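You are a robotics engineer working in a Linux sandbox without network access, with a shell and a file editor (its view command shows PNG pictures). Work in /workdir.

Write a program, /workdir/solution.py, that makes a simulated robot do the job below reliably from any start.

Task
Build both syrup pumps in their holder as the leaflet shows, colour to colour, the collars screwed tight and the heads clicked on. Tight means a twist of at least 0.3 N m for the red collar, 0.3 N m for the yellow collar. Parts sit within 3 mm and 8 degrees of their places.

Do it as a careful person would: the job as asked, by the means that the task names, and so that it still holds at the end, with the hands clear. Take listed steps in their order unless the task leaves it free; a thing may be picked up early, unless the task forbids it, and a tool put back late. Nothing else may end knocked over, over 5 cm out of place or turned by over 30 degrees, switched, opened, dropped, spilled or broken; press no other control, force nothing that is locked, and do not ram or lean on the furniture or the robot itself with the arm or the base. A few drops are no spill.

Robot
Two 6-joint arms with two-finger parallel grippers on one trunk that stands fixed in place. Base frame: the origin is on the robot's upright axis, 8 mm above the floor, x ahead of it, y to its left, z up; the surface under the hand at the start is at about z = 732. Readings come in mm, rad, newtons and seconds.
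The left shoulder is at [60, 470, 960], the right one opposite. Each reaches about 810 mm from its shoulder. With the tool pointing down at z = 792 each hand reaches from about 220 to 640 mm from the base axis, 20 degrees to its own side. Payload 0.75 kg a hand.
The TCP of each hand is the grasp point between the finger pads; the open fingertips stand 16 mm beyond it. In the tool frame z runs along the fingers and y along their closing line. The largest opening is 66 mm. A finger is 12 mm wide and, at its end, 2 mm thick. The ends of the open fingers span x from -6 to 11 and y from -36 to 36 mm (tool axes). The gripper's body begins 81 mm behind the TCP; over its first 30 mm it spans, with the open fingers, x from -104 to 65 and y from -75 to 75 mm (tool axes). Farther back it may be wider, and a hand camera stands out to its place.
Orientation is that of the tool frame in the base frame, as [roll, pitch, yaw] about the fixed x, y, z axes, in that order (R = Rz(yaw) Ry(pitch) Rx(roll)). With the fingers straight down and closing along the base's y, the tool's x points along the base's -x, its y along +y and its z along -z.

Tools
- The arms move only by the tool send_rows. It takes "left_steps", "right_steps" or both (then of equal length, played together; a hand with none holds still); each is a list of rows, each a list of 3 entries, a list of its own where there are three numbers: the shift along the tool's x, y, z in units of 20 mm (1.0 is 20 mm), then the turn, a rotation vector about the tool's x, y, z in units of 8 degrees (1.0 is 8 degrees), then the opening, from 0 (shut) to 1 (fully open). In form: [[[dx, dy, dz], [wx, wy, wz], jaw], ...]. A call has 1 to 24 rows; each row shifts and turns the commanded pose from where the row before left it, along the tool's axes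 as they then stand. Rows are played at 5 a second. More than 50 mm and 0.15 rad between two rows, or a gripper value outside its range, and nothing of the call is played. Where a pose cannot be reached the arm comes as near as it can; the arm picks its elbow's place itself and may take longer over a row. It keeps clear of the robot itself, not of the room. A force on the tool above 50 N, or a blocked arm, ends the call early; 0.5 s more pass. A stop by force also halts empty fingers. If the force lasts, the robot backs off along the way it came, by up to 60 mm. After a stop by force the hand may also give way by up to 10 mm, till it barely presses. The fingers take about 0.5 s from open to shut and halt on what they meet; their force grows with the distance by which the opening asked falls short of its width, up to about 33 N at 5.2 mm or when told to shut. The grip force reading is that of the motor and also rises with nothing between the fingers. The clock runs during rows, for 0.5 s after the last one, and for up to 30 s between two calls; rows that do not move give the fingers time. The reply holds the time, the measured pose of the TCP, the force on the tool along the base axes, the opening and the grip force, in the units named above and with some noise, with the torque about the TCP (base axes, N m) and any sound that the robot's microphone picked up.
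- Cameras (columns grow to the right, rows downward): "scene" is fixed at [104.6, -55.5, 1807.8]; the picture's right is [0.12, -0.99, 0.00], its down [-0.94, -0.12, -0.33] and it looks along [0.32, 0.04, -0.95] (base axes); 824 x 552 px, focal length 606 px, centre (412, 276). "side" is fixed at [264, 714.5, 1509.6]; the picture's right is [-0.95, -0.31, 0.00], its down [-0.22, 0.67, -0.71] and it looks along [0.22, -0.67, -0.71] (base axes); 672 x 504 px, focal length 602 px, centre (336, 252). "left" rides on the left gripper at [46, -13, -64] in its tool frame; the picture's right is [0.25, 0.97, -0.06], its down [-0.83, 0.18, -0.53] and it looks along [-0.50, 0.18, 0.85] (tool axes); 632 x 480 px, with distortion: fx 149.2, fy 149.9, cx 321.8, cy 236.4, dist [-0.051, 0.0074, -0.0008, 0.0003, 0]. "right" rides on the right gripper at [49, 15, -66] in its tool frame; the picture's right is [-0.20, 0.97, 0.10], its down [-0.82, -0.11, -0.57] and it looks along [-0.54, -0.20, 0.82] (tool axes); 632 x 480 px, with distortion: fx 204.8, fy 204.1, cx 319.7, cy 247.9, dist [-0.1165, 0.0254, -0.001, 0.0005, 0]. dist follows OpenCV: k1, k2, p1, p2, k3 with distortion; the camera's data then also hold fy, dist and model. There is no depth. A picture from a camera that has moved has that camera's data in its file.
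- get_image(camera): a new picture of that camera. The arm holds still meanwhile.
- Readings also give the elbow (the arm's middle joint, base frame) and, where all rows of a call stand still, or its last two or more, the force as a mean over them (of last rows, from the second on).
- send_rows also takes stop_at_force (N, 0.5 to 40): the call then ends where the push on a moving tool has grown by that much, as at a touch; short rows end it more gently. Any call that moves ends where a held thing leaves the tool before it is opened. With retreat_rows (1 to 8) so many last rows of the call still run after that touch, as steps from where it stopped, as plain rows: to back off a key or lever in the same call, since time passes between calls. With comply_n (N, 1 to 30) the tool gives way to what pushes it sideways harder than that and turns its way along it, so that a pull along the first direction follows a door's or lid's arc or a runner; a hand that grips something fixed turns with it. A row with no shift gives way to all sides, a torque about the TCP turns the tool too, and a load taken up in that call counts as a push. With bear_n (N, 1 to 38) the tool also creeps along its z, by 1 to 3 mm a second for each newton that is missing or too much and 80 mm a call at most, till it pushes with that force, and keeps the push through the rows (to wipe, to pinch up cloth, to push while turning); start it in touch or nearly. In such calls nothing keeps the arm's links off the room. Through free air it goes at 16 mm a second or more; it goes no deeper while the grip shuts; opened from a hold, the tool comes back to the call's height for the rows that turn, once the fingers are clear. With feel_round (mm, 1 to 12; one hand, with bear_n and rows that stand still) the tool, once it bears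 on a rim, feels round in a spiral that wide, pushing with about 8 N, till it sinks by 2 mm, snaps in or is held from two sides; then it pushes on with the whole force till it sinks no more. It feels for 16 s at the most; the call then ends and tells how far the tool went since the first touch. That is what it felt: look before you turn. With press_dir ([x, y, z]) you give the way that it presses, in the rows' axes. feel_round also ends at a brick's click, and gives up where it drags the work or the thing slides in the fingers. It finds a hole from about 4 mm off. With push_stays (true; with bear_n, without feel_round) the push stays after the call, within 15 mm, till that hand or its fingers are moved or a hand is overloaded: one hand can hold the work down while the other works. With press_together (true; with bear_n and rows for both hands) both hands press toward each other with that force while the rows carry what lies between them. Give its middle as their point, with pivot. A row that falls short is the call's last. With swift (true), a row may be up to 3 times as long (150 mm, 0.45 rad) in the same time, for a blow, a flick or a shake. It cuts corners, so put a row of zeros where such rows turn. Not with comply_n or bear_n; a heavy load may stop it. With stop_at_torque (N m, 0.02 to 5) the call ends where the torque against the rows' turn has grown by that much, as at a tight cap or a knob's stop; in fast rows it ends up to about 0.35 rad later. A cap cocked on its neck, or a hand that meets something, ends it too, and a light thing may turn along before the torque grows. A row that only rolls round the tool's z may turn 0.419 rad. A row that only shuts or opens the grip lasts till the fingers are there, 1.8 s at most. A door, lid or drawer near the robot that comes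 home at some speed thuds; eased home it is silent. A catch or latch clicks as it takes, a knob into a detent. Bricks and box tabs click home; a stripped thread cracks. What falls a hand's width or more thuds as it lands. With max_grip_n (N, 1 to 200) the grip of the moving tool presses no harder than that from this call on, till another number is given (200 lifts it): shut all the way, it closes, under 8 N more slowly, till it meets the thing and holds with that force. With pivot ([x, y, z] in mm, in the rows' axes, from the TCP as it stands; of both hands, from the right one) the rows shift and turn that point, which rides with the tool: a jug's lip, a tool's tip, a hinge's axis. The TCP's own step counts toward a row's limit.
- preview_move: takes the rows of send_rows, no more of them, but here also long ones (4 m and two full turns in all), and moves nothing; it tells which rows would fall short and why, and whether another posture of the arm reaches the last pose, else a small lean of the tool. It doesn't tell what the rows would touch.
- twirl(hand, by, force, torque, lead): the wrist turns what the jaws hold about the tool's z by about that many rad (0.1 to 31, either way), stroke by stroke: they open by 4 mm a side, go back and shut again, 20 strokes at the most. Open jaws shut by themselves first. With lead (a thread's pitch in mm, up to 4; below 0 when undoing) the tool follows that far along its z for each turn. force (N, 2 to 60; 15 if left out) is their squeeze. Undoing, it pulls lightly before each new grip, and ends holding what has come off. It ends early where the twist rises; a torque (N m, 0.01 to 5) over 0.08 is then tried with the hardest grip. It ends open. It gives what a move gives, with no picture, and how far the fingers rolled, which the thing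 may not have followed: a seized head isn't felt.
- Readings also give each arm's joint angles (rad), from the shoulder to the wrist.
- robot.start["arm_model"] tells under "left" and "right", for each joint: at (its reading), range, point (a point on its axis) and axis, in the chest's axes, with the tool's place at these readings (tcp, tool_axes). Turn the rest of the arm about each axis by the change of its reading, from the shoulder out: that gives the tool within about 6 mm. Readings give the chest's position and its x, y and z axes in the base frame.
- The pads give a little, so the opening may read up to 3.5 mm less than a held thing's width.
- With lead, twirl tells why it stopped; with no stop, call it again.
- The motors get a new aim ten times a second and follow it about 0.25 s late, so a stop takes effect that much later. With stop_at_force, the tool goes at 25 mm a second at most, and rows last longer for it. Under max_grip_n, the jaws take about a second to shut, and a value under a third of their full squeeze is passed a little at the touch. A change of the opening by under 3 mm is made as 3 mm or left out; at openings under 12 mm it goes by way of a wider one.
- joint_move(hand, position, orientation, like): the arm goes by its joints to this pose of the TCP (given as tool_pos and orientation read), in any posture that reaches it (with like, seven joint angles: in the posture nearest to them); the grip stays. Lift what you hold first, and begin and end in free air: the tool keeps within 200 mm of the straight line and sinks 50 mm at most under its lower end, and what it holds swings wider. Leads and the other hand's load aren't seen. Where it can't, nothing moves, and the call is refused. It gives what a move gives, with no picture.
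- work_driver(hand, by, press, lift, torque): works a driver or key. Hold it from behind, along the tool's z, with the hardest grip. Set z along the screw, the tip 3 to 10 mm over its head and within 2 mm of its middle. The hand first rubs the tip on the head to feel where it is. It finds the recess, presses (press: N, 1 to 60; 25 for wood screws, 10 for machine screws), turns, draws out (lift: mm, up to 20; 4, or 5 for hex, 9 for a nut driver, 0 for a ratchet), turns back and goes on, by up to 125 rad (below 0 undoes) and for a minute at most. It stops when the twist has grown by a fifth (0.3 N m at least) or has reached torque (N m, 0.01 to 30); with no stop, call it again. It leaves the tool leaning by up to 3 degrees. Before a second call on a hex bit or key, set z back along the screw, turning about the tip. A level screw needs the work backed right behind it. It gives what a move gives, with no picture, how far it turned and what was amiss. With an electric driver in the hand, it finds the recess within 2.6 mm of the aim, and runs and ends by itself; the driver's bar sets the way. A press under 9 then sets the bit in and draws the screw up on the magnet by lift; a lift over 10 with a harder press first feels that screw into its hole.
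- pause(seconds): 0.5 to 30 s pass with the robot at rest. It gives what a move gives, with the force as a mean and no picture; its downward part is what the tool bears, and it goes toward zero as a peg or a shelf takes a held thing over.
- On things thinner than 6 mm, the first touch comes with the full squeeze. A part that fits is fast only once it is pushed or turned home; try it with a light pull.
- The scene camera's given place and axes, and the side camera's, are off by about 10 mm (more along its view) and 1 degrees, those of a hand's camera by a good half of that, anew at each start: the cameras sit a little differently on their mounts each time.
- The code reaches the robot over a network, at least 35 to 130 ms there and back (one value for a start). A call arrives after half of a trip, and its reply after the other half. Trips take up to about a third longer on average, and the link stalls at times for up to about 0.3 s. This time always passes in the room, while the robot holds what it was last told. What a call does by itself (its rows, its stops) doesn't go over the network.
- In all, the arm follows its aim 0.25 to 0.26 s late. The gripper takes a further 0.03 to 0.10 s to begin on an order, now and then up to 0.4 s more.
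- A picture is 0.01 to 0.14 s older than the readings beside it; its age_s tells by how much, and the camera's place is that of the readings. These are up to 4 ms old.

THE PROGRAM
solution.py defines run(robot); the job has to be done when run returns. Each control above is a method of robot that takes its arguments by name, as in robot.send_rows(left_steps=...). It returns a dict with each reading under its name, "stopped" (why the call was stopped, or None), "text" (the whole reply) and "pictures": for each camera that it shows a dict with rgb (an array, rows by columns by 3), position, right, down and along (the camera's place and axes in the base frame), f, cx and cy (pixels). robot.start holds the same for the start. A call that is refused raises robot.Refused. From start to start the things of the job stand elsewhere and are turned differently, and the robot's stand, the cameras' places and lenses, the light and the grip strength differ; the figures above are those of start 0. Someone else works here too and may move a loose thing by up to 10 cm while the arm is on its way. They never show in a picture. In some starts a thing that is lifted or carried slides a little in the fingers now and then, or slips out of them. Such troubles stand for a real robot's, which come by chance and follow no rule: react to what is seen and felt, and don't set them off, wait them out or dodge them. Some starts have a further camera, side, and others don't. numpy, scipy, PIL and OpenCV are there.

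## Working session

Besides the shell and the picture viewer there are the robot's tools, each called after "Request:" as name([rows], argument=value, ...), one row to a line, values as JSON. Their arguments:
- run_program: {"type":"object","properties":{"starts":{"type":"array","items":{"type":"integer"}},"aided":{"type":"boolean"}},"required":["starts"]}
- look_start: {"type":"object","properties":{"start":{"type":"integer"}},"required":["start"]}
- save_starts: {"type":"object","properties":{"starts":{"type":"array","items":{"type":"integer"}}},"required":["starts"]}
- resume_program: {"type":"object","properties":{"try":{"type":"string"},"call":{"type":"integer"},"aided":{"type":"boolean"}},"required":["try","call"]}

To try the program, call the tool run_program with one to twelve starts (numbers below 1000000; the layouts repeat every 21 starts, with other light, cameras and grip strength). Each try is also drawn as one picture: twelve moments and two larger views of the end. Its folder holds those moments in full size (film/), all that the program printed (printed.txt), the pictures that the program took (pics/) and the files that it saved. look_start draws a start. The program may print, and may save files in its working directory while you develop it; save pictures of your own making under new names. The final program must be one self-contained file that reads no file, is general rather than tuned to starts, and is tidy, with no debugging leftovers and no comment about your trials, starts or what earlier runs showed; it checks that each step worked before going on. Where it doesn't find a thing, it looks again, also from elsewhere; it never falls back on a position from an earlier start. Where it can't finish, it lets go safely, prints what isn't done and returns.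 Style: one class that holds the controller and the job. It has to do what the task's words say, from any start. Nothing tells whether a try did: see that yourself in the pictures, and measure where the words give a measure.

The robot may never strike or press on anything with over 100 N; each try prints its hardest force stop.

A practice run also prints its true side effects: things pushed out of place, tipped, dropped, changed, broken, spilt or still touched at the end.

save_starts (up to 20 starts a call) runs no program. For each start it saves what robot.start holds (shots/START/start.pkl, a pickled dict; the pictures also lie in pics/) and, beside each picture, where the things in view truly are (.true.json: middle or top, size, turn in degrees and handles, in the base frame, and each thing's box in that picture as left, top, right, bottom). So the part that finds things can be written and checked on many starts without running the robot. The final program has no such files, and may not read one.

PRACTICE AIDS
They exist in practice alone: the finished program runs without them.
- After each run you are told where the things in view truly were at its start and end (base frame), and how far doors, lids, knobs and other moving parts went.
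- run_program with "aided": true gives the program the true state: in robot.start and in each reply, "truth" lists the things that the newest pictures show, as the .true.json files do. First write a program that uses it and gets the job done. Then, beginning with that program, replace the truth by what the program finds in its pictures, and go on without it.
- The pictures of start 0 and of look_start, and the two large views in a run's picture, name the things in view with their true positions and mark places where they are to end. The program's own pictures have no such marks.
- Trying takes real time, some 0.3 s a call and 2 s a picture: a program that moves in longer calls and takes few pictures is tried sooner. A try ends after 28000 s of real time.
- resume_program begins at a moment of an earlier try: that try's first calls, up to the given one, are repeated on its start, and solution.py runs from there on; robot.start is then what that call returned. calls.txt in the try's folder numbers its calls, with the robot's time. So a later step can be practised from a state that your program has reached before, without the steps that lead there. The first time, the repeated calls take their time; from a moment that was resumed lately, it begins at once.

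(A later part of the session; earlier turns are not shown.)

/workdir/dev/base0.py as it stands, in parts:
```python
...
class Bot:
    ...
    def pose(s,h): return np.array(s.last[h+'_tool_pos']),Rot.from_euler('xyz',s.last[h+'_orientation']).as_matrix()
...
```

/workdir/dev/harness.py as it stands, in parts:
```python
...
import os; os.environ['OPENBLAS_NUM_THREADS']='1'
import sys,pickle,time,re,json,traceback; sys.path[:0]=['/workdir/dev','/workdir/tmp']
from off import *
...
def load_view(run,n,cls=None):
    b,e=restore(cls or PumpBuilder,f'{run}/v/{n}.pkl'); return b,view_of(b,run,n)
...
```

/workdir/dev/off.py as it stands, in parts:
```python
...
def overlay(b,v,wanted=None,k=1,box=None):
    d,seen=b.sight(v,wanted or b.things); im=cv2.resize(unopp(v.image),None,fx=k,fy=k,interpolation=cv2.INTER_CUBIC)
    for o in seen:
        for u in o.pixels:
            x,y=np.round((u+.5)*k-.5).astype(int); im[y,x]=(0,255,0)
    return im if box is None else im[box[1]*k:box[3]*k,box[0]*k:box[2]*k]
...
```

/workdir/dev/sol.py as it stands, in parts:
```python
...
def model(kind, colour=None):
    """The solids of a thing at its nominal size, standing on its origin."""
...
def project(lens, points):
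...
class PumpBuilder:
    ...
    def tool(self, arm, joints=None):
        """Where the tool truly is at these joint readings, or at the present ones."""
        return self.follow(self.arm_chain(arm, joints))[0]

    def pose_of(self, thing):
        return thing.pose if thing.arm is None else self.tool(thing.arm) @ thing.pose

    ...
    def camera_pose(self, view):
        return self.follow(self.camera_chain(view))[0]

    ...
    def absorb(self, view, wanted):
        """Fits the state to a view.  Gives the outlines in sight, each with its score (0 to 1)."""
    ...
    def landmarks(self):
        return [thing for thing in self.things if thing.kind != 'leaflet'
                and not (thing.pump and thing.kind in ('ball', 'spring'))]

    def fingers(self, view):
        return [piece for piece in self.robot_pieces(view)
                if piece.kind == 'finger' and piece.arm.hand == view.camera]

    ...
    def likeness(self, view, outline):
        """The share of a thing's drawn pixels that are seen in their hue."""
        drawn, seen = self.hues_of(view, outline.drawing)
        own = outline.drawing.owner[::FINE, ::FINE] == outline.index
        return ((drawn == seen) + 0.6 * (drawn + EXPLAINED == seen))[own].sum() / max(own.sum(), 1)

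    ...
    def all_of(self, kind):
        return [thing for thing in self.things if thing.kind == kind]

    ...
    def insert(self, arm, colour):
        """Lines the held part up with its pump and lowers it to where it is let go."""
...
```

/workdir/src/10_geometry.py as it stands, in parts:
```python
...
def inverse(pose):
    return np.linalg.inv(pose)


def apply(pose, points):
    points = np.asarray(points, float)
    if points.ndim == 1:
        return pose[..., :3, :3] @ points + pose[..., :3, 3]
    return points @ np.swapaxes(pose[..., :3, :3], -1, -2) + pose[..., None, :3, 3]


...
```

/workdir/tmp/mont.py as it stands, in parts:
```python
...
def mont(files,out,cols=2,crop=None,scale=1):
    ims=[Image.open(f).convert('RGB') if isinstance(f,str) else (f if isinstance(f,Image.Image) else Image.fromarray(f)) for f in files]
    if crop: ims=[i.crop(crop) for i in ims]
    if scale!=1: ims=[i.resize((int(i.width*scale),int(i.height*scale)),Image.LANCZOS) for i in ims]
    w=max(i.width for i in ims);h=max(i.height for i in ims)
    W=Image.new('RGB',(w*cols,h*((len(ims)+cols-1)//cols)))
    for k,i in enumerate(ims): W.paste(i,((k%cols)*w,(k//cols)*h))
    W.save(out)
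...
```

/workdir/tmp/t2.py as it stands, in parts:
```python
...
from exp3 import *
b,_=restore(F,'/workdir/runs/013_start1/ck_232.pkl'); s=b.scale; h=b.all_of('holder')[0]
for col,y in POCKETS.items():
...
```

```bash
cd /workdir && for s in 4 7; do grep -A16 "CHECKPOINT ball red" runs/018_start$s/log.txt | cut -c1-150 | tail -n +6; echo; done; ls runs/018_start1/v | grep jpg | sort -n | tr '\n' ' ' | sed 's/.jpg//g'
```

```text
[183 294s] plan ball red -1.1 left tilt 0 None 0.1s
[186 304s]   look1 0.84 [0.84] ball at [464.3 280.6  18.5] ax [-0. -0.] ERR [-7.3  4.4 -0.5] moved 0.1 0.1
[188 306s]   look1 0.74 [0.74] ball at [464.4 280.5  18.5] ax [-0. -0.] ERR [-7.4  4.5 -0.5] moved 0.1 0.1
[190 309s]   settle [-0.8 -0.1  0.2] -> [-0.8 -0.1  0.2] 0
[191 310s]   grip 10.2 10.6
[193 312s]   look1 0.07 [0.07, 0.07, 0.07] ball at [464.7 279.7  44. ] ax [-0.2  0. ] ERR [-7.7  3.3  0. ] moved 0.0 0.1
[197 321s]   look2 0.24 [0.18, 0.18, 0.24] ball at [484.8 132.1 133.3] ax [-0.1 -0. ] ERR [-7.8  3.9 -0.2] moved 0.5 0.1
[201 324s]   look2 0.27 [0.27, 0.27, 0.27] ball at [484.6 131.9 112.2] ax [-0.4  0.2] ERR [-7.5  4.  -0.2] moved 0.1 0.1
[202 326s]   settle [ 0.3 -1.1  1.8] -> [-0.4 -0.  -0.4] 1
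[203 326s]   lower 0.4/4N xy [-0.4  0.4]
[205 326s]   look2 0.25 [0.25, 0.25, 0.25] ball at [483.8 133.  107.9] ax [-0.3  0.1] ERR [-7.7  3.  -0.9] moved 0.1 0.1
red pump: the ball is not in its barrel; trying again

[216 341s] plan ball red -0.8 left tilt 5 None 0.1s
[219 351s]   look1 0.86 [0.86] ball at [516.9 278.4  18.3] ax [-0. -0.] ERR [-7.9  3.6 -0.5] moved 0.1 0.1
[221 353s]   look1 0.83 [0.83] ball at [516.9 278.4  18.3] ax [-0. -0.] ERR [-7.9  3.6 -0.5] moved 0.1 0.1
[225 357s]   settle [-1.3  0.6 -0.1] -> [-0.2  0.2 -3.5] 2
[226 359s]   grip 10.1 17.2
[228 360s]   look1 0.16 [0.16, 0.16, 0.16] ball at [520.8 276.7  44.8] ax [-0.6  0.2] ERR [-7.7  4.2 -1. ] moved 0.0 0.0
[232 369s]   look2 0.11 [0.11, 0.11, 0.11] ball at [493.1 119.3 130. ] ax [ 0. -0.] ERR [-6.1  4.7 -0.2] moved 0.0 0.0
red pump: the ball has shifted in the fingers; trying again
[237 374s]   look2 0.12 [0.12, 0.12, 0.12] ball at [491.  119.6 130.5] ax [-0.1 -0.1] ERR [-6.   3.4 -0.7] moved 0.0 0.0
red pump: the ball has shifted in the fingers; trying again
[242 379s]   look2 0.15 [0.15, 0.15, 0.15] ball at [490.9 118.7 129.1] ax [-0.2 -0.2] ERR [-6.9  4.3 -0.3] moved 0.0 0.0
red pump: the ball has shifted in the fingers; trying again

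5 7 9 11 13 15 17 19 21 24 26 28 30 32 34 36 38 41 43 48 51 52 55 56 63 64 67 68 72 74 79 83 84 87 88 95 96 99 100 103 105 110 113 114 117 118 134 135 138 139 142 144 149 152 153 156 157 170 171 174 175 178 180 188 191 192 195 196 198 199 203 207 209 211 213 215 218 220 222 224 226 228 230 233 235 238 241 244 247 250 253 255 257 260 262 265 267 269 271 273 276 278 281 283 285 288 290 293 295 298 300 302 304 306 309 311 
```

```bash
cd /workdir && cat > dev/show.py <<'E'
import sys; sys.path.insert(0,'/workdir/dev')
from harness import *
import glob
# show.py half RUN:kind:n1,n2r,n3p ... : crops around the held/nearest thing (r raw, p overlay before absorbing, h hues)
half=int(sys.argv[1]); ims=[]
for arg in sys.argv[2:]:
  run,kind,ns=arg.split(':'); run=glob.glob('/workdir/runs/'+run.replace('_','*start'))[0]
  for n in ns.split(','):
    mode=n.lstrip('0123456789'); n=int(n.rstrip('rph'))
    b,v=load_view(run,n); W=b.landmarks()
    if mode!='p': R=b.absorb(v,W); print(n,v.camera,' '.join(f'{o.thing.kind[:4]}{o.score:.2f}/{b.likeness(v,o):.2f}/{o.length:.0f}' for o in R if o.thing.kind==kind))
    k=max(1,round(180/half)) if half else 1
    im=cv2.resize(np.clip(v.rgb*(120/np.percentile(v.rgb,70)),0,255).astype(np.uint8),None,fx=k,fy=k,interpolation=cv2.INTER_CUBIC) if mode=='r' else overlay(b,v,b.things+b.fingers(v),k=k)
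    if mode=='h': im=cv2.resize(np.uint8([(0,0,255),(255,0,0),(255,255,0),(160,110,50),(0,0,0),(255,255,255),(90,120,140)])[v.hues],None,fx=k,fy=k,interpolation=cv2.INTER_NEAREST)
    if half:
        C=b.camera_pose(v); t=min(b.all_of(kind) or [t for t in b.missing if t.kind==kind],key=lambda t:min(norm(b.pose_of(t)[:3,3]-b.tool(a)[:3,3]) for a in b.arms.values()))
        u=np.clip(project(v.lens,apply(inverse(C)@b.pose_of(t),model(t.kind,t.colour).middle*b.scale*(1.4 if kind in('barrel','bottle') else 1))),half,v.lens.size-half).astype(int)
        im=im[(u[1]-half)*k:(u[1]+half)*k,(u[0]-half)*k:(u[0]+half)*k]
    ims.append(im)
mont(ims,'/workdir/tmp/a.png',min(len(ims),4 if half else 2))
E
python dev/show.py 36 018_1:ball:203r,203,188r,188 018_7:ball:231r,231,232r,232 018_4:ball:209r,209h,193r,193h
```

```text
203 left 
203 left 
188 left ball0.18/0.72/63
188 left ball0.18/0.72/63
231 right 
231 right 
232 left ball0.14/0.90/90
232 left ball0.14/0.90/90Traceback (most recent call last):
  File "/workdir/dev/show.py", line 10, in <module>
    b,v=load_view(run,n); W=b.landmarks()
        ~~~~~~~~~^^^^^^^
  File "/workdir/dev/harness.py", line 94, in load_view
    b,e=restore(cls or PumpBuilder,f'{run}/v/{n}.pkl'); return b,view_of(b,run,n)
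        ~~~~~~~^^^^^^^^^^^^^^^^^^^^^^^^^^^^^^^^^^^^^^^
  File "/workdir/dev/harness.py", line 25, in restore
    d,L,extra=pickle.load(open(path,'rb')); b=cls.__new__(cls); b.__dict__.update(d); b.robot=robot; b.views=[]
                          ~~~~^^^^^^^^^^^
FileNotFoundError: [Errno 2] No such file or directory: '/workdir/runs/018_start4/v/209.pkl'
```

View /workdir/tmp/a.png

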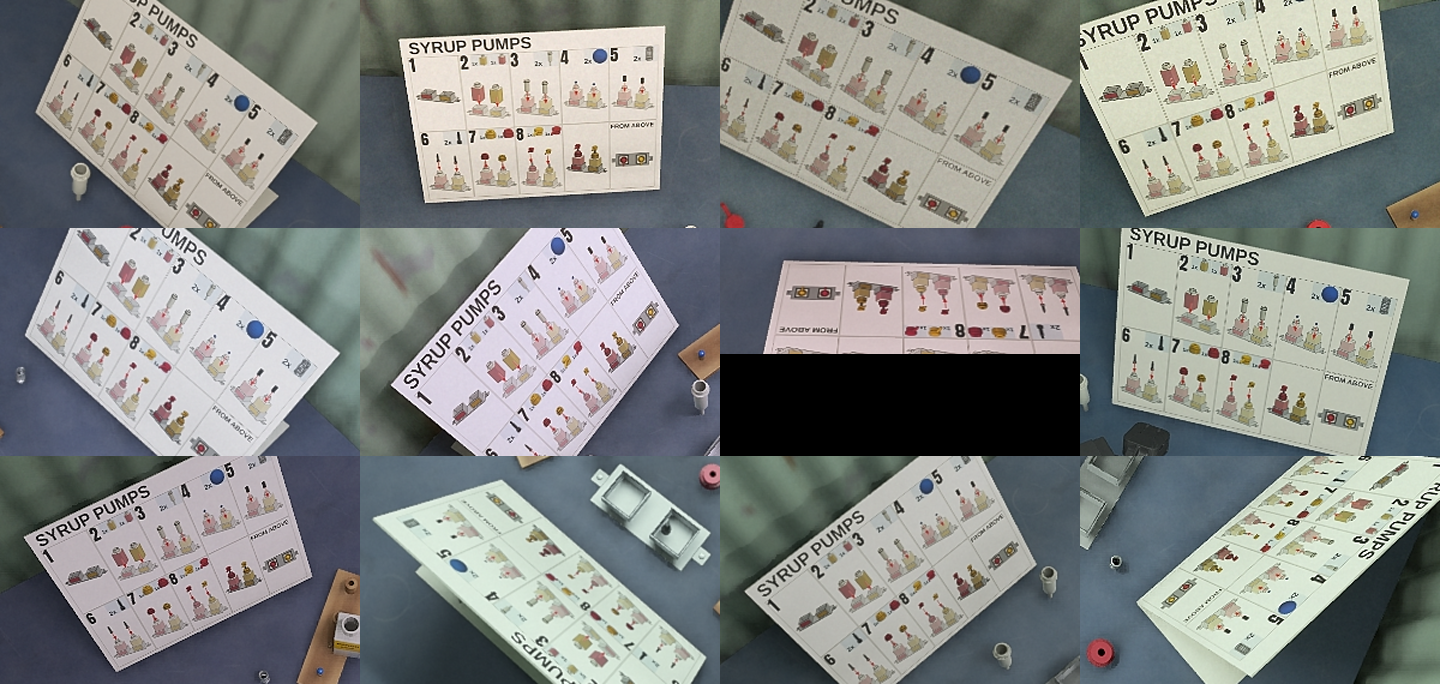

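```bash
cd /workdir && python - <<'E'
t=open('dev/show.py').read()
t=t.replace("half=int(sys.argv[1]); ims=[]","os.system('rm -f /workdir/tmp/a.png'); half=int(sys.argv[1]); ims=[]")
t=t.replace("n=int(n.rstrip('rph'))","n=int(n.rstrip('rph')); n=min((int(f[:-4]) for f in os.listdir(run+'/v')),key=lambda m:abs(m-n-.1))")
t=t.replace("if mode!='p': R=b.absorb(v,W); print(","if mode=='': R=b.absorb(v,W); print(")
open('dev/show.py','w').write(t)
E
python dev/show.py 36 018_1:ball:203r,203,188r,188 018_7:ball:231r,231,232r,232 018_4:ball:209r,209h,193r,193h
```

```text
203 left 
188 left ball0.18/0.72/63
231 right 
232 left ball0.14/0.90/90
```

View /workdir/tmp/a.png

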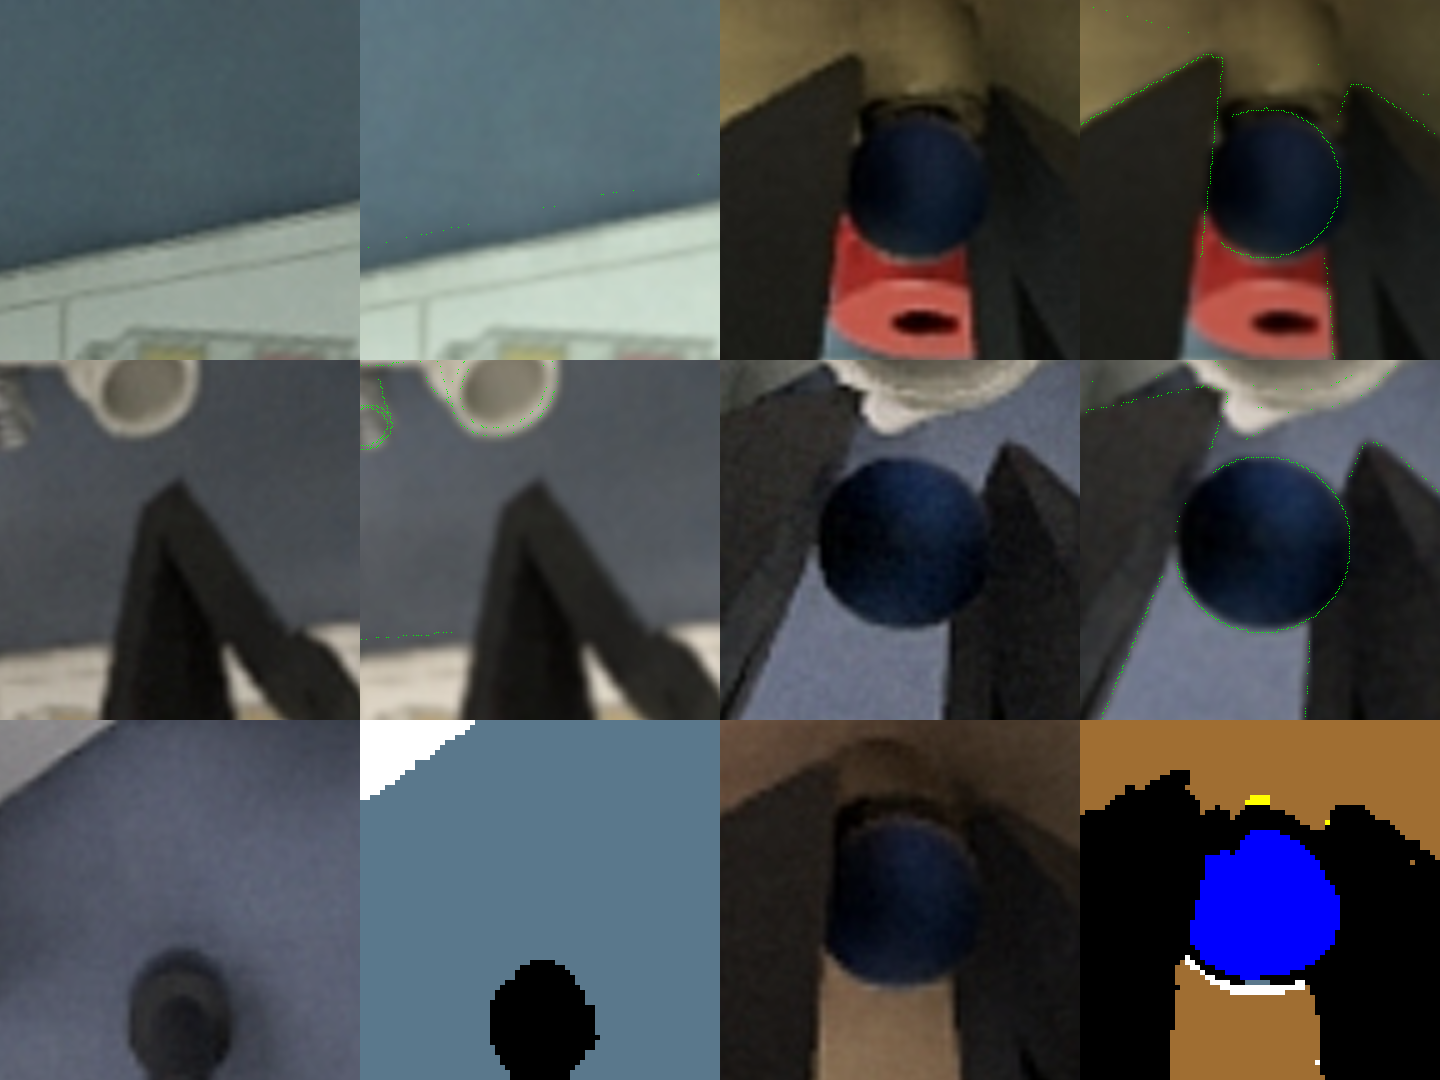

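```bash
cd /workdir && sed -i "s/for a in b.arms.values()))$/for a in b.arms.values() if a.held or norm(b.tool(a)[:2,3]-(270,500*a.side))>60))/" dev/show.py && python dev/show.py 45 018_1:barrel:203r,203 018_4:barrel:209r,209h 018_7:ball:221r,228r 018_4:ball:188r,193r; grep -n "plunger\|rack" runs/018_start4/log.txt | cut -c1-140; grep -n "rack" runs/018_start7/log.txt | cut -c1-140; python - <<'E'
import sys; sys.path.insert(0,'/workdir/dev')
from harness import *
for run,ns in (('018_start7',(219,221,228,232)),('018_start4',(186,188,193,197,211,212,213))):
    for n in ns:
        if not os.path.exists(f'runs/{run}/v/{n}.pkl'): continue
        b,v=load_view('runs/'+run,n); R=b.absorb(v,b.landmarks()); print(run,n,v.camera,[(o.thing.kind,round(float(o.score),2),o.thing.pose[:2,3].round().tolist()) for o in R if o.thing.kind in('rack','plunger') and o.thing.pose[1,3]>200])
E
```

```text
203 left 
2:[39 85s] find 0.73 rack at [ 543.4 -219.    -0.2] ax [-0.2  0. ] ERR [-5.3  5.   0.2]
3:[39 85s] find 0.77 rack at [452.4 361.6  -0.1] ax [0.  0.1] ERR [-5.5  3.4  0.1]
13:[39 85s] find 0.75 plunger at [445.6 303.8   9.3] ax [-0.1 -0. ] ERR [-7.5  3.2  0.7]
14:[39 85s] find 0.86 plunger at [564.1  97.7  -0. ] ax [-0.1  0. ] ERR [-7.   4.3  0.2]
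96:Stopped: a ball is not to be found. Not done: red ball, yellow ball, red spring, yellow spring, red plunger, yellow plunger, red collar, 
2:[39 85s] find 0.80 rack at [ 589.8 -179.3   -0.1] ax [-0.2 -0. ] ERR [-1.7  7.3 -0.7]
3:[39 85s] find 0.84 rack at [485.7 350.4   0. ] ax [-0. -0.] ERR [-8.7  5.6 -0.7]
018_start7 219 left [('rack', 0.8, [486.0, 352.0])]
018_start7 221 left [('rack', 0.84, [486.0, 352.0])]
018_start7 228 left [('rack', 0.0, [486.0, 352.0])]
018_start7 232 left [('rack', 0.42, [484.0, 352.0])]
018_start4 186 left [('rack', 0.89, [454.0, 362.0]), ('plunger', 0.86, [446.0, 304.0])]
018_start4 188 left [('rack', 0.88, [454.0, 362.0]), ('plunger', 0.86, [446.0, 304.0])]
018_start4 193 left [('rack', 0.36, [455.0, 361.0]), ('plunger', 0.06, [446.0, 304.0])]
018_start4 197 left [('rack', 0.52, [453.0, 361.0]), ('plunger', 0.0, [446.0, 304.0])]
018_start4 213 scene [('rack', 0.78, [453.0, 356.0]), ('plunger', 0.07, [445.0, 304.0])]
```

View /workdir/tmp/a.png

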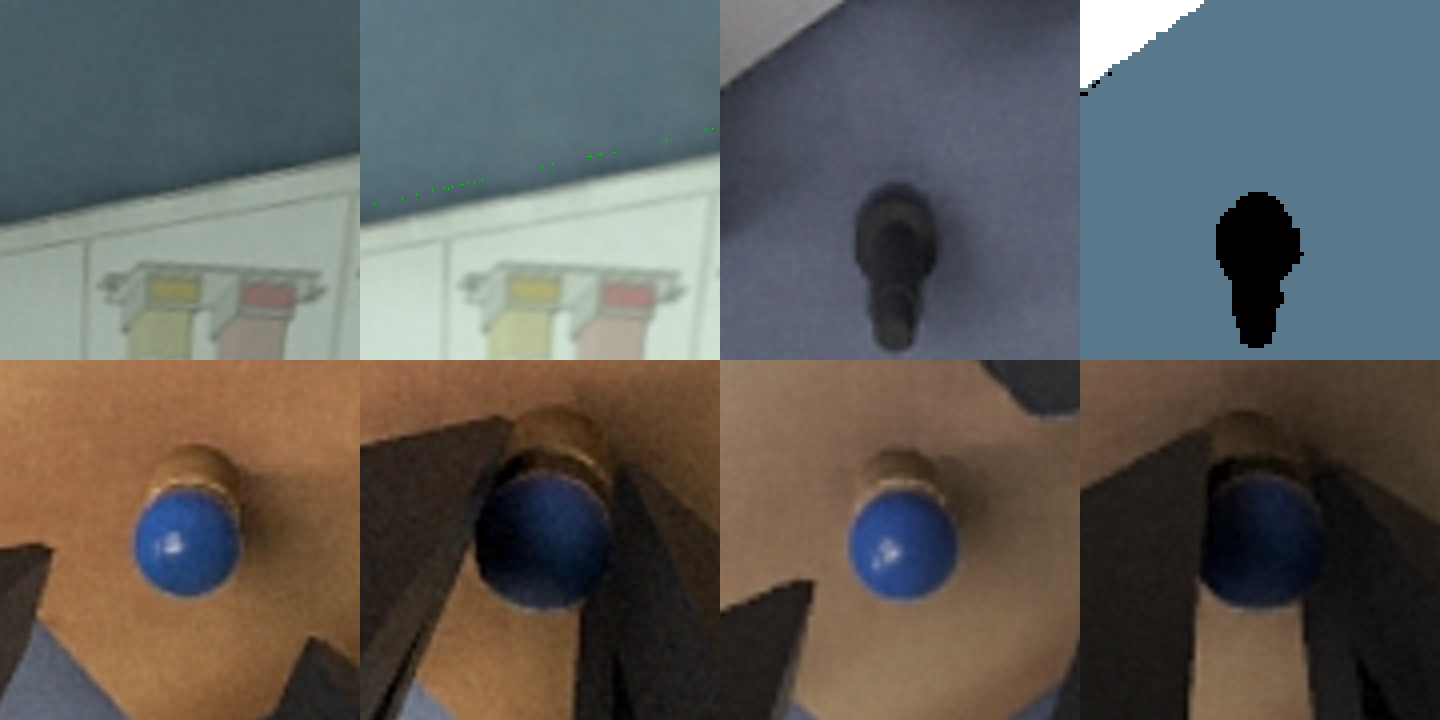

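```bash
cd /workdir && ls && wc -l src/* dev/* && cat src/10_geometry.py src/20_shapes.py
```

```text
dev
pics
runs
shots
solution.py
src
start0
tmp
    174 src/10_geometry.py
    126 src/20_shapes.py
    294 src/30_vision.py
     69 src/35_tables.py
    299 src/40_estimate.py
    177 src/45_find.py
    199 src/50_motion.py
    116 src/55_look.py
    240 src/60_handle.py
    228 src/70_job.py
      0 dev/__pycache__
     48 dev/base0.py
      2 dev/build.sh
     63 dev/exp1.py
     29 dev/exp2.py
     25 dev/exp3.py
     23 dev/exp4.py
     23 dev/exp5.py
     35 dev/exp6.py
     14 dev/exp7.py
     97 dev/harness.py
     45 dev/off.py
    207 dev/rend0.py
     20 dev/show.py
   1922 dev/sol.py
      5 dev/stub.py
      7 dev/sub.py
   4487 totalwc: dev/__pycache__: Is a directory
```

```bash
cd /workdir && cat src/30_vision.py src/35_tables.py
```

```text
# ---------------------------------------------------------------- drawing and matching

FINE = 2                                                     # rays per pixel, each way
HUES = ('blue', 'red', 'yellow', 'wood', 'dark', 'pale', 'table')
UNSEEN, EXPLAINED = 7, 8                                     # a further index, and a flag on one
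OPPONENT = np.array([[1 / 3, 1 / 3, 1 / 3], [0.6, -0.6, 0], [0.3, 0.3, -0.6]])


def make_lens(picture):
    height, width = picture['rgb'].shape[:2]
    lens = Record(size=np.array([width, height]), dist=np.array(picture.get('dist', np.zeros(5))),
                  focal=np.array([picture['f'], picture.get('fy', picture['f'])]),
                  centre=np.array([picture['cx'], picture['cy']]) - 0.5)
    grid = np.stack(np.meshgrid(np.arange(width), np.arange(height)), -1).reshape(-1, 2)
    rays = unproject(lens, grid).reshape(height, width, 3).astype(F32)
    lens.rays = cv2.resize(rays, None, fx=FINE, fy=FINE)
    lens.widest = 1.1 * (rays[..., :2] ** 2).sum(-1).max()
    return lens


def given_pose(picture):
    """The camera pose that a picture's data state."""
    left, _, right = np.linalg.svd(np.c_[picture['right'], picture['down'], picture['along']])
    pose = shift(picture['position'])
    pose[:3, :3] = left @ right
    return pose


def unproject(lens, pixels):
    flat = ((pixels - lens.centre) / lens.focal).reshape(-1, 1, 2)
    flat = cv2.undistortPointsIter(flat, np.eye(3), lens.dist, None, None, (1, 25, 0))[:, 0]
    return np.c_[flat, np.ones(len(flat))]


def project(lens, points):
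    depth = np.maximum(points[..., 2], 0.01)
    x, y = points[..., 0] / depth, points[..., 1] / depth
    shrink = np.sqrt(lens.widest / np.maximum(x * x + y * y, lens.widest))
    x, y = x * shrink, y * shrink
    k1, k2, p1, p2, k3 = lens.dist
    r = x * x + y * y
    gain = 1 + r * (k1 + r * (k2 + r * k3))
    return np.stack([x * gain + 2 * p1 * x * y + p2 * (r + 2 * x * x),
                     y * gain + 2 * p2 * x * y + p1 * (r + 2 * y * y)],
                    -1) * lens.focal + lens.centre


def pixel_box(lens, points, margin):
    """The pixels that a convex set of points in the camera's frame can cover."""
    if points[:, 2].max() < 3:
        return np.zeros(2, int), np.zeros(2, int)
    pixels = project(lens, chords(points, 7) if np.ptp(points, axis=0).max()
                     > 0.3 * points[:, 2].min() else points)
    return (np.clip(pixels.min(0) - margin, 0, lens.size).astype(int),
            np.clip(pixels.max(0) + margin + 1, 0, lens.size).astype(int))


def sample(image, pixels):
    return cv2.remap(image, pixels.astype(F32), None, cv2.INTER_LINEAR,
                     borderMode=cv2.BORDER_REPLICATE)


def develop(rgb, lens, camera):
    """A picture in opponent colours at a standard brightness, and the table's colour in it."""
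    few = rgb[::4, ::4].reshape(-1, 3) + 1.0
    rays = lens.rays[::4 * FINE, ::4 * FINE].reshape(-1, 3) @ camera[:3, :3].T
    spots = camera[:2, 3] + rays[:, :2] * camera[2, 3] / np.maximum(-rays[:, 2:], 1e-3)
    on_table = (abs(spots - (550, 0)) < (320, 600)).all(1)
    few = few[on_table] if on_table.sum() > 100 else few
    few = few[few[:, 2] >= 0.5 * np.percentile(few[:, 2], 70)]
    blueness = few[:, 2] / few[:, 0]
    table = np.median(few[blueness >= np.percentile(blueness, 85) - 0.08], 0)
    gain = 95 / table.mean()
    return cv2.GaussianBlur(cv2.transform(rgb * F32(gain), OPPONENT), (0, 0), 0.6), table * gain


def classify(image, table):
    """The index in HUES of each pixel, judged against the table's colour."""
    rgb = np.maximum(cv2.transform(image, inverse(OPPONENT * table)), 0)
    red, green, blue = cv2.split(np.log(rgb + 0.1))
    warm, pink, light = red - blue, red - green, (red + green + blue) / 3
    return np.argmax([warm < -0.17, (pink > 0.35) & (pink > 0.65 * warm),
                      (warm > 0.5) & (pink < 0.33 * warm), warm > 0.5,
                      light < np.where(warm > 0.04, -0.4, -0.7), warm > 0.12, warm <= 0.12],
                     0).astype(np.uint8)


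def gradients(image):
    return np.dstack([cv2.Sobel(image, -1, 1, 0, scale=1 / 8),
                      cv2.Sobel(image, -1, 0, 1, scale=1 / 8)])


def cast_hull(solid, eye, rays, up):
    near = np.zeros(rays.shape[:2], F32)
    far, facing = near + np.inf, near.copy()
    for plane in solid.planes:
        slope, gap = rays @ plane[:3], -(eye @ plane[:3] + plane[3])
        depth = gap / slope
        depth[~(depth > 0)] = np.inf
        if gap < 0:
            facing[depth > near] = plane[:3] @ up
            np.maximum(near, depth, out=near)
        else:
            np.minimum(far, depth, out=far)
    near[(near >= far) | (near == 0)] = np.inf
    return near, facing


def cast_sphere(solid, eye, rays, up):
    a, b = (rays * rays).sum(-1), rays @ eye
    depth = (-b - np.sqrt(b * b - a * (eye @ eye - solid.radius ** 2))) / a
    return np.where(depth > 0, depth, np.inf), (eye @ up + depth * (rays @ up)) / solid.radius


def cast_tube(solid, eye, rays, up):
    x, y, z = cv2.split(rays)
    flat = x * x + y * y + F32(1e-12)
    closest, miss = -(x * eye[0] + y * eye[1]) / flat, (x * eye[1] - y * eye[0]) ** 2 / flat

    def wall(radius, side):
        depth = closest + side * np.sqrt((F32(radius ** 2) - miss) / flat)
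        height = eye[2] + depth * z
        return np.where((height >= solid.bottom) & (height <= solid.top) & (depth > 0),
                        depth, np.inf)

    near = wall(solid.radius, -1)
    facing = ((eye[0] + near * x) * up[0] + (eye[1] + near * y) * up[1]) / F32(solid.radius)
    if not solid.bottom <= eye[2] <= solid.top:
        level, side = (solid.top, 1) if eye[2] > solid.top else (solid.bottom, -1)
        depth = (F32(level) - eye[2]) / z
        square = miss + flat * (depth - closest) ** 2
        hit = (square <= solid.radius ** 2) & (square >= solid.bore ** 2) & (depth > 0)
        near[hit], facing[hit] = depth[hit], side * up[2]
    if solid.bore:
        depth = wall(solid.bore, 1)
        hit = depth < near
        near[hit], facing[hit] = depth[hit], -1
    return near, facing


def draw(view, items, up, low, high):
    """Ray-casts items (model, pose in the camera's frame, size) over a box of a view's pixels."""
    rays = view.lens.rays[FINE * low[1]:FINE * high[1], FINE * low[0]:FINE * high[0]]
    depth = np.full(rays.shape[:2], np.inf, F32)
    owner = np.full(rays.shape[:2], -1, np.int8)
    rgb = np.empty(rays.shape, F32)
    rgb[:] = TABLE_PAINT
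    casters = {'hull': cast_hull, 'sphere': cast_sphere, 'tube': cast_tube}

    def window(points):
        start, end = (np.clip(pixel_box(view.lens, points, 2), low, high) - low) * FINE
        return np.s_[start[1]:end[1], start[0]:end[0]] if (end > start).all() else None

    for index, (shape, pose, size) in enumerate(items):
        if len(shape.solids) > 1 and window(apply(pose, size * shape.box)) is None:
            continue
        for solid in shape.solids:
            part = window(apply(pose, size * solid.points))
            if part is None:
                continue
            axes = pose[:3, :3] @ solid.pose[:3, :3]
            eye = -apply(pose, size * solid.pose[:3, 3]) @ axes / size
            with np.errstate(all='ignore'):
                near, facing = casters[solid.form](solid, eye.astype(F32),
                                                   cv2.transform(rays[part], axes.T / size),
                                                   (up @ axes).astype(F32))
            hit = near < depth[part]
            depth[part][hit], owner[part][hit] = near[hit], index
            rgb[part][hit] = np.outer(0.72 + 0.28 * facing[hit], F32(PAINT[solid.paint]))
    image = cv2.transform(cv2.resize(rgb, tuple(high - low), interpolation=cv2.INTER_AREA),
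                          OPPONENT * view.table / TABLE_PAINT)
    return Record(low=low, depth=depth, owner=owner, rgb=rgb,
                  image=cv2.GaussianBlur(image, (0, 0), 0.9))


def outlines(lens, drawing, count):
    """For each of the first items of a drawing, points on its unhidden edges (or None)."""
    depth, owner, rgb = drawing.depth, drawing.owner, drawing.rgb
    height, width = depth.shape
    found = []
    for dy, dx in ((0, 1), (1, 0)):
        step = cv2.transform(cv2.absdiff(rgb[dy:, dx:], rgb[:height - dy, :width - dx]),
                             np.ones((1, 3)))
        y, x = np.nonzero(step > 25)
        behind = depth[y, x] > depth[y + dy, x + dx]
        shade = ((owner[y, x] == owner[y + dy, x + dx])
                 & (step[y, x] < 0.7 * (rgb[y, x] + rgb[y + dy, x + dx]).sum(1) / 2))
        found.append(np.c_[x + dx * behind, y + dy * behind, x + dx / 2, y + dy / 2, shade])
    found = np.random.default_rng(0).permutation(np.vstack(found))
    found = found[((found[:, :2] > 6 * FINE)
                   & (found[:, :2] < np.array([width, height]) - 7 * FINE)).all(1)]
    columns, rows = found[:, :2].astype(int).T
    slopes = gradients(drawing.image)
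    result = []
    for index in range(count):
        mine = np.flatnonzero(owner[rows, columns] == index)
        x, y = columns[mine], rows[mine]
        free = np.ones(len(mine), bool)
        for dx, dy in itertools.product((-3 * FINE, 0, 3 * FINE), repeat=2):
            other = owner[y + dy, x + dx]
            free &= (other == index) | (depth[y + dy, x + dx] > depth[y, x] - 3)
        chosen = mine[free][:240]
        if len(chosen) < 16:
            result.append(None)
            continue
        pixels = (found[chosen, 2:4] + 0.5) / FINE - 0.5
        gx, gy = np.split(sample(slopes, pixels[None])[0], 2, axis=1)
        angle = 0.5 * np.arctan2(2 * (gx * gy).sum(1), (gx * gx - gy * gy).sum(1))
        pixels = pixels + drawing.low
        result.append(Record(
            pixels=pixels, normals=np.c_[np.cos(angle), np.sin(angle)], slopes=np.c_[gx, gy],
            points=unproject(lens, pixels) * depth[rows[chosen], columns[chosen], None],
            trust=1 - 0.75 * found[chosen, 4], length=free.sum() / FINE / 1.27))
    return result


def likely_shifts(image, outline, radius):
    """The few shifts at which an outline fits a picture best, each with its score."""
    spots = np.round(outline.pixels[:110]).astype(int)
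    low, high = spots.min(0) - radius, spots.max(0) + radius + 1
    field = gradients(sample(image, np.dstack(np.meshgrid(*map(np.arange, low, high)))))
    field /= np.sqrt((field * field).sum(2, keepdims=True) + 16)
    strength = norm(outline.slopes[:110], axis=1) + 1e-6
    weights = np.minimum(strength, 12) * outline.trust[:110]
    span = 2 * radius + 1
    score = sum(field[y:y + span, x:x + span] @ (slope * weight) for (x, y), slope, weight
                in zip(spots - low - radius, outline.slopes, weights / weights.sum() / strength))
    y, x = np.nonzero((score >= cv2.dilate(score, np.ones((5, 5)))) & (score > 0.2))
    return [(np.array([x[k], y[k]]) - radius, score[y[k], x[k]])
            for k in np.argsort(-score[y, x])[:4]]


def agreeing_shifts(options, spread, worths):
    """Chooses at most one shift for each outline so that they suit their joint covariance."""
    pairs = [(k, offset, worths[k] * (score - 0.2))
             for k, shifts in enumerate(options) for offset, score in shifts]
    best_total, best = 0, {}
    for seed in sorted(pairs, key=lambda pair: -pair[2])[:6]:
        mean, cover, chosen, total, left = np.zeros(len(spread)), spread, {}, 0, [seed]
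        while left:
            gains = []
            for k, offset, worth in left:
                own = slice(2 * k, 2 * k + 2)
                distance = (offset - mean[own]) @ np.linalg.solve(cover[own, own],
                                                                  offset - mean[own])
                gains.append(worth - distance / 2 if distance < 20 else -1)
            if max(gains) <= 0:
                break
            k, offset, _ = left[np.argmax(gains)]
            own = slice(2 * k, 2 * k + 2)
            gain = cover[:, own] @ inverse(cover[own, own])
            mean, cover = mean + gain @ (offset - mean[own]), cover - gain @ cover[own]
            chosen[k], total = offset, total + max(gains)
            left = [pair for pair in pairs if pair[0] not in chosen]
        if total > best_total:
            best_total, best = total, chosen
    return best


def edge_offsets(image, drawing, outline, offset, reach):
    """How far along its normal each drawn edge point is seen, and how alike it looks there."""
    half, steps = 5, int(2 * reach)
    along = outline.normals[:, None, ::-1] * (-1, 1)

    def profile(source, pixels, extent):
        line = (pixels[:, None] + (np.arange(-extent, extent + 2)[:, None] - 0.5) / 2
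                * outline.normals[:, None])
        return np.diff(sum(sample(source, line + k * along) for k in (-1, 0, 1)), axis=1) / 1.5

    drawn = profile(drawing.image, outline.pixels - drawing.low, half)
    seen = np.lib.stride_tricks.sliding_window_view(
        profile(image, outline.pixels + offset, half + steps), 2 * half + 1, axis=1)
    taper = np.hanning(2 * half + 3)[1:-1].astype(F32) / (half + 1)
    energy = np.einsum('njc,j->n', drawn * drawn, taper)[:, None] + 1e-6
    alike = (np.einsum('njc,nkcj->nk', drawn * taper[:, None], seen)
             / np.sqrt(energy * (np.einsum('nkcj,j->nk', seen * seen, taper) + 4 + energy / 20)))
    before, here, after = alike[:, :-2], alike[:, 1:-1], alike[:, 2:]
    places = np.arange(1 - steps, steps)
    peaks = np.where((here >= before) & (here >= after), here, 0)
    best = np.arange(len(alike)), np.argmax(peaks - 0.1 * (places / steps) ** 2, 1)
    fraction = (before - after)[best] / np.minimum(2 * (before + after - 2 * here)[best], -1e-6)
    quality = np.clip((peaks[best] - 0.4) / 0.4, 0, 1)
    return ((places[best[1]] + np.clip(fraction, -1, 1)) / 2 + outline.normals @ offset, quality,
            np.minimum(np.sqrt(energy[:, 0]) / 8, 1) * outline.trust)


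def pixel_rates(lens, points, directions, origin):
    """How pixels move along directions as a thing shifts, turns and grows before the camera."""
    here = project(lens, points)
    rates = np.stack([((project(lens, points + 0.01 * axis) - here) * directions).sum(1) * 100
                      for axis in (X, Y, Z)], 1)
    return np.c_[rates, np.cross(points, rates), ((points - origin) * rates).sum(1)]


# ---------------------------------------------------------------- the job

ORDER = ('bottle', 'barrel', 'ball', 'spring', 'plunger', 'collar', 'head')
SCALED = ORDER + ('holder', 'rack')
# grip, width, force: where and how hard the pads hold a part.
# slack, tilt: how far they may stay short of that, and lean on it.
# period: the turn after which it is the same again.  on, seat: what it rests on, and how high up.
# lead: the level on it that must hit the opening.  drop: how far above its seat it is let go.
Part = namedtuple('Part', 'grip width force slack tilt period on seat lead drop')
PARTS = {
    'bottle': Part(87.5, 32, 200, 8, 60, 90, 'holder', 4, 0, 0),
    'barrel': Part(96, 24, 200, 3, 100, 10, 'bottle', 7.8, 0, 0),
    'ball': Part(6, 12, 12, 2, 180, 10, 'barrel', 35.4, 0, 64.6),
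    'spring': Part(22, 17, 8, 9, 100, 10, 'barrel', 49.8, 0, 38),
    'plunger': Part(37, 10, 20, 7, 100, 10, 'barrel', 80, 0, 0),
    'collar': Part(10, 41, 200, 13, 180, 10, 'bottle', 82.2, 25, 5.8),
    'head': Part(15, 28, 200, 8, 180, 360, 'plunger', 42.3, 0, 5.8)}
# hue (None: its colour), height: what gives a thing away.  rests: the pitches at which it can rest.
LOOKS = {
    'holder': Record(hue='pale', height=8, rests=(0,), yaws=range(-20, 21, 5)),
    'rack': Record(hue='wood', height=9, rests=(0,), yaws=range(0, 360, 6)),
    'leaflet': Record(hue='pale', height=5, rests=(0,), yaws=range(-30, 31, 3)),
    'bottle': Record(hue=None, height=50, rests=(0, 90), yaws=range(0, 90, 18)),
    'collar': Record(hue=None, height=15, rests=(0, 90, 180), yaws=(0,)),
    'head': Record(hue=None, height=15, rests=(0, 180), yaws=range(0, 360, 15)),
    'barrel': Record(hue='pale', height=70, rests=(0, 86), yaws=(0,)),
    'plunger': Record(hue='dark', height=10, rests=(0, 95), yaws=(0,)),
    'ball': Record(hue='blue', height=6, rests=(0,), yaws=(0,)),
    'spring': Record(hue='pale', height=15, rests=(0, 90), yaws=(0,))}
GRID_CELL = 3
GRID = np.dstack(np.meshgrid(np.arange(180, 940, GRID_CELL), np.arange(-750, 800, GRID_CELL)))
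ARM_PLAY = np.repeat((0.35, 0.0012), 3)                      # what the encoders can't resolve
HEADINGS, TILTS = np.radians(np.arange(0, 360, 10)), np.radians(np.arange(-180, 180, 5))[:, None]
FINGERTIPS = corners((-1.5, -6, 16), (8.5, 6, 16))
HOVER, JAW_ROOM = 55, 12
TIGHT = 0.3                                                  # N m
SEEN = 0.2                                                   # the least score of a thing in sight
AWKWARD, STOPOVER_COST = -9, 5                               # on the scale of the poses' merits
TABLE_SPOTS = np.array([(x, y) for y in (-500, -300, -90, 90, 300, 500) for x in (350, 520, 670)])
# x, y, z, heading and tilt of the left hand for a first look round; the right one mirrors it.
SURVEY = [(500, 300, 230, 10, 30), (480, 480, 230, 70, 0), (400, 400, 260, 0, 15),
          (450, 250, 230, -90, 0), (400, 250, 240, -160, -25), (400, 60, 220, -100, 15),
          (440, 100, 230, -40, 35), (330, 150, 220, 10, -5)]
MAP_CORNER, MAP_CELL, MAP_SIZE = np.array([0, -900]), 2, np.array([550, 950])
MARGINS = np.array([0, 2, 4, 6, 10, 16, 24, 32])
PLATFORM = corners((-50, -640, 0), (185, 640, 105))


def fill(image, cells, value):
    cv2.fillConvexPoly(image, cv2.convexHull(np.round(cells).astype(np.int32)), value)


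def footprint_filter(clouds):
    """A filter that answers to the ground that these clouds cover, against a border round it."""
    half = int(abs(np.vstack(clouds)[:, :2]).max() / GRID_CELL) + 6
    inside = np.zeros((2 * half + 1,) * 2, F32)
    for cloud in clouds:
        fill(inside, cloud[:, :2] / GRID_CELL + half, 1)
    border = cv2.dilate(inside, np.ones((9, 9))) - cv2.dilate(inside, np.ones((3, 3)))
    return inside / inside.sum() - 0.7 * border / border.sum()


def room_around(relief, points):
    """The widest margin at which a whole cloud of points stays above a height map."""
    cells = np.clip((points[..., :2] - MAP_CORNER) / MAP_CELL + 0.5, 0, MAP_SIZE - 1).astype(int)
    above = (relief[cells[..., 1], cells[..., 0]] < points[..., 2:]).all(-2)
    return np.r_[-20, MARGINS][above.sum(-1)]
```

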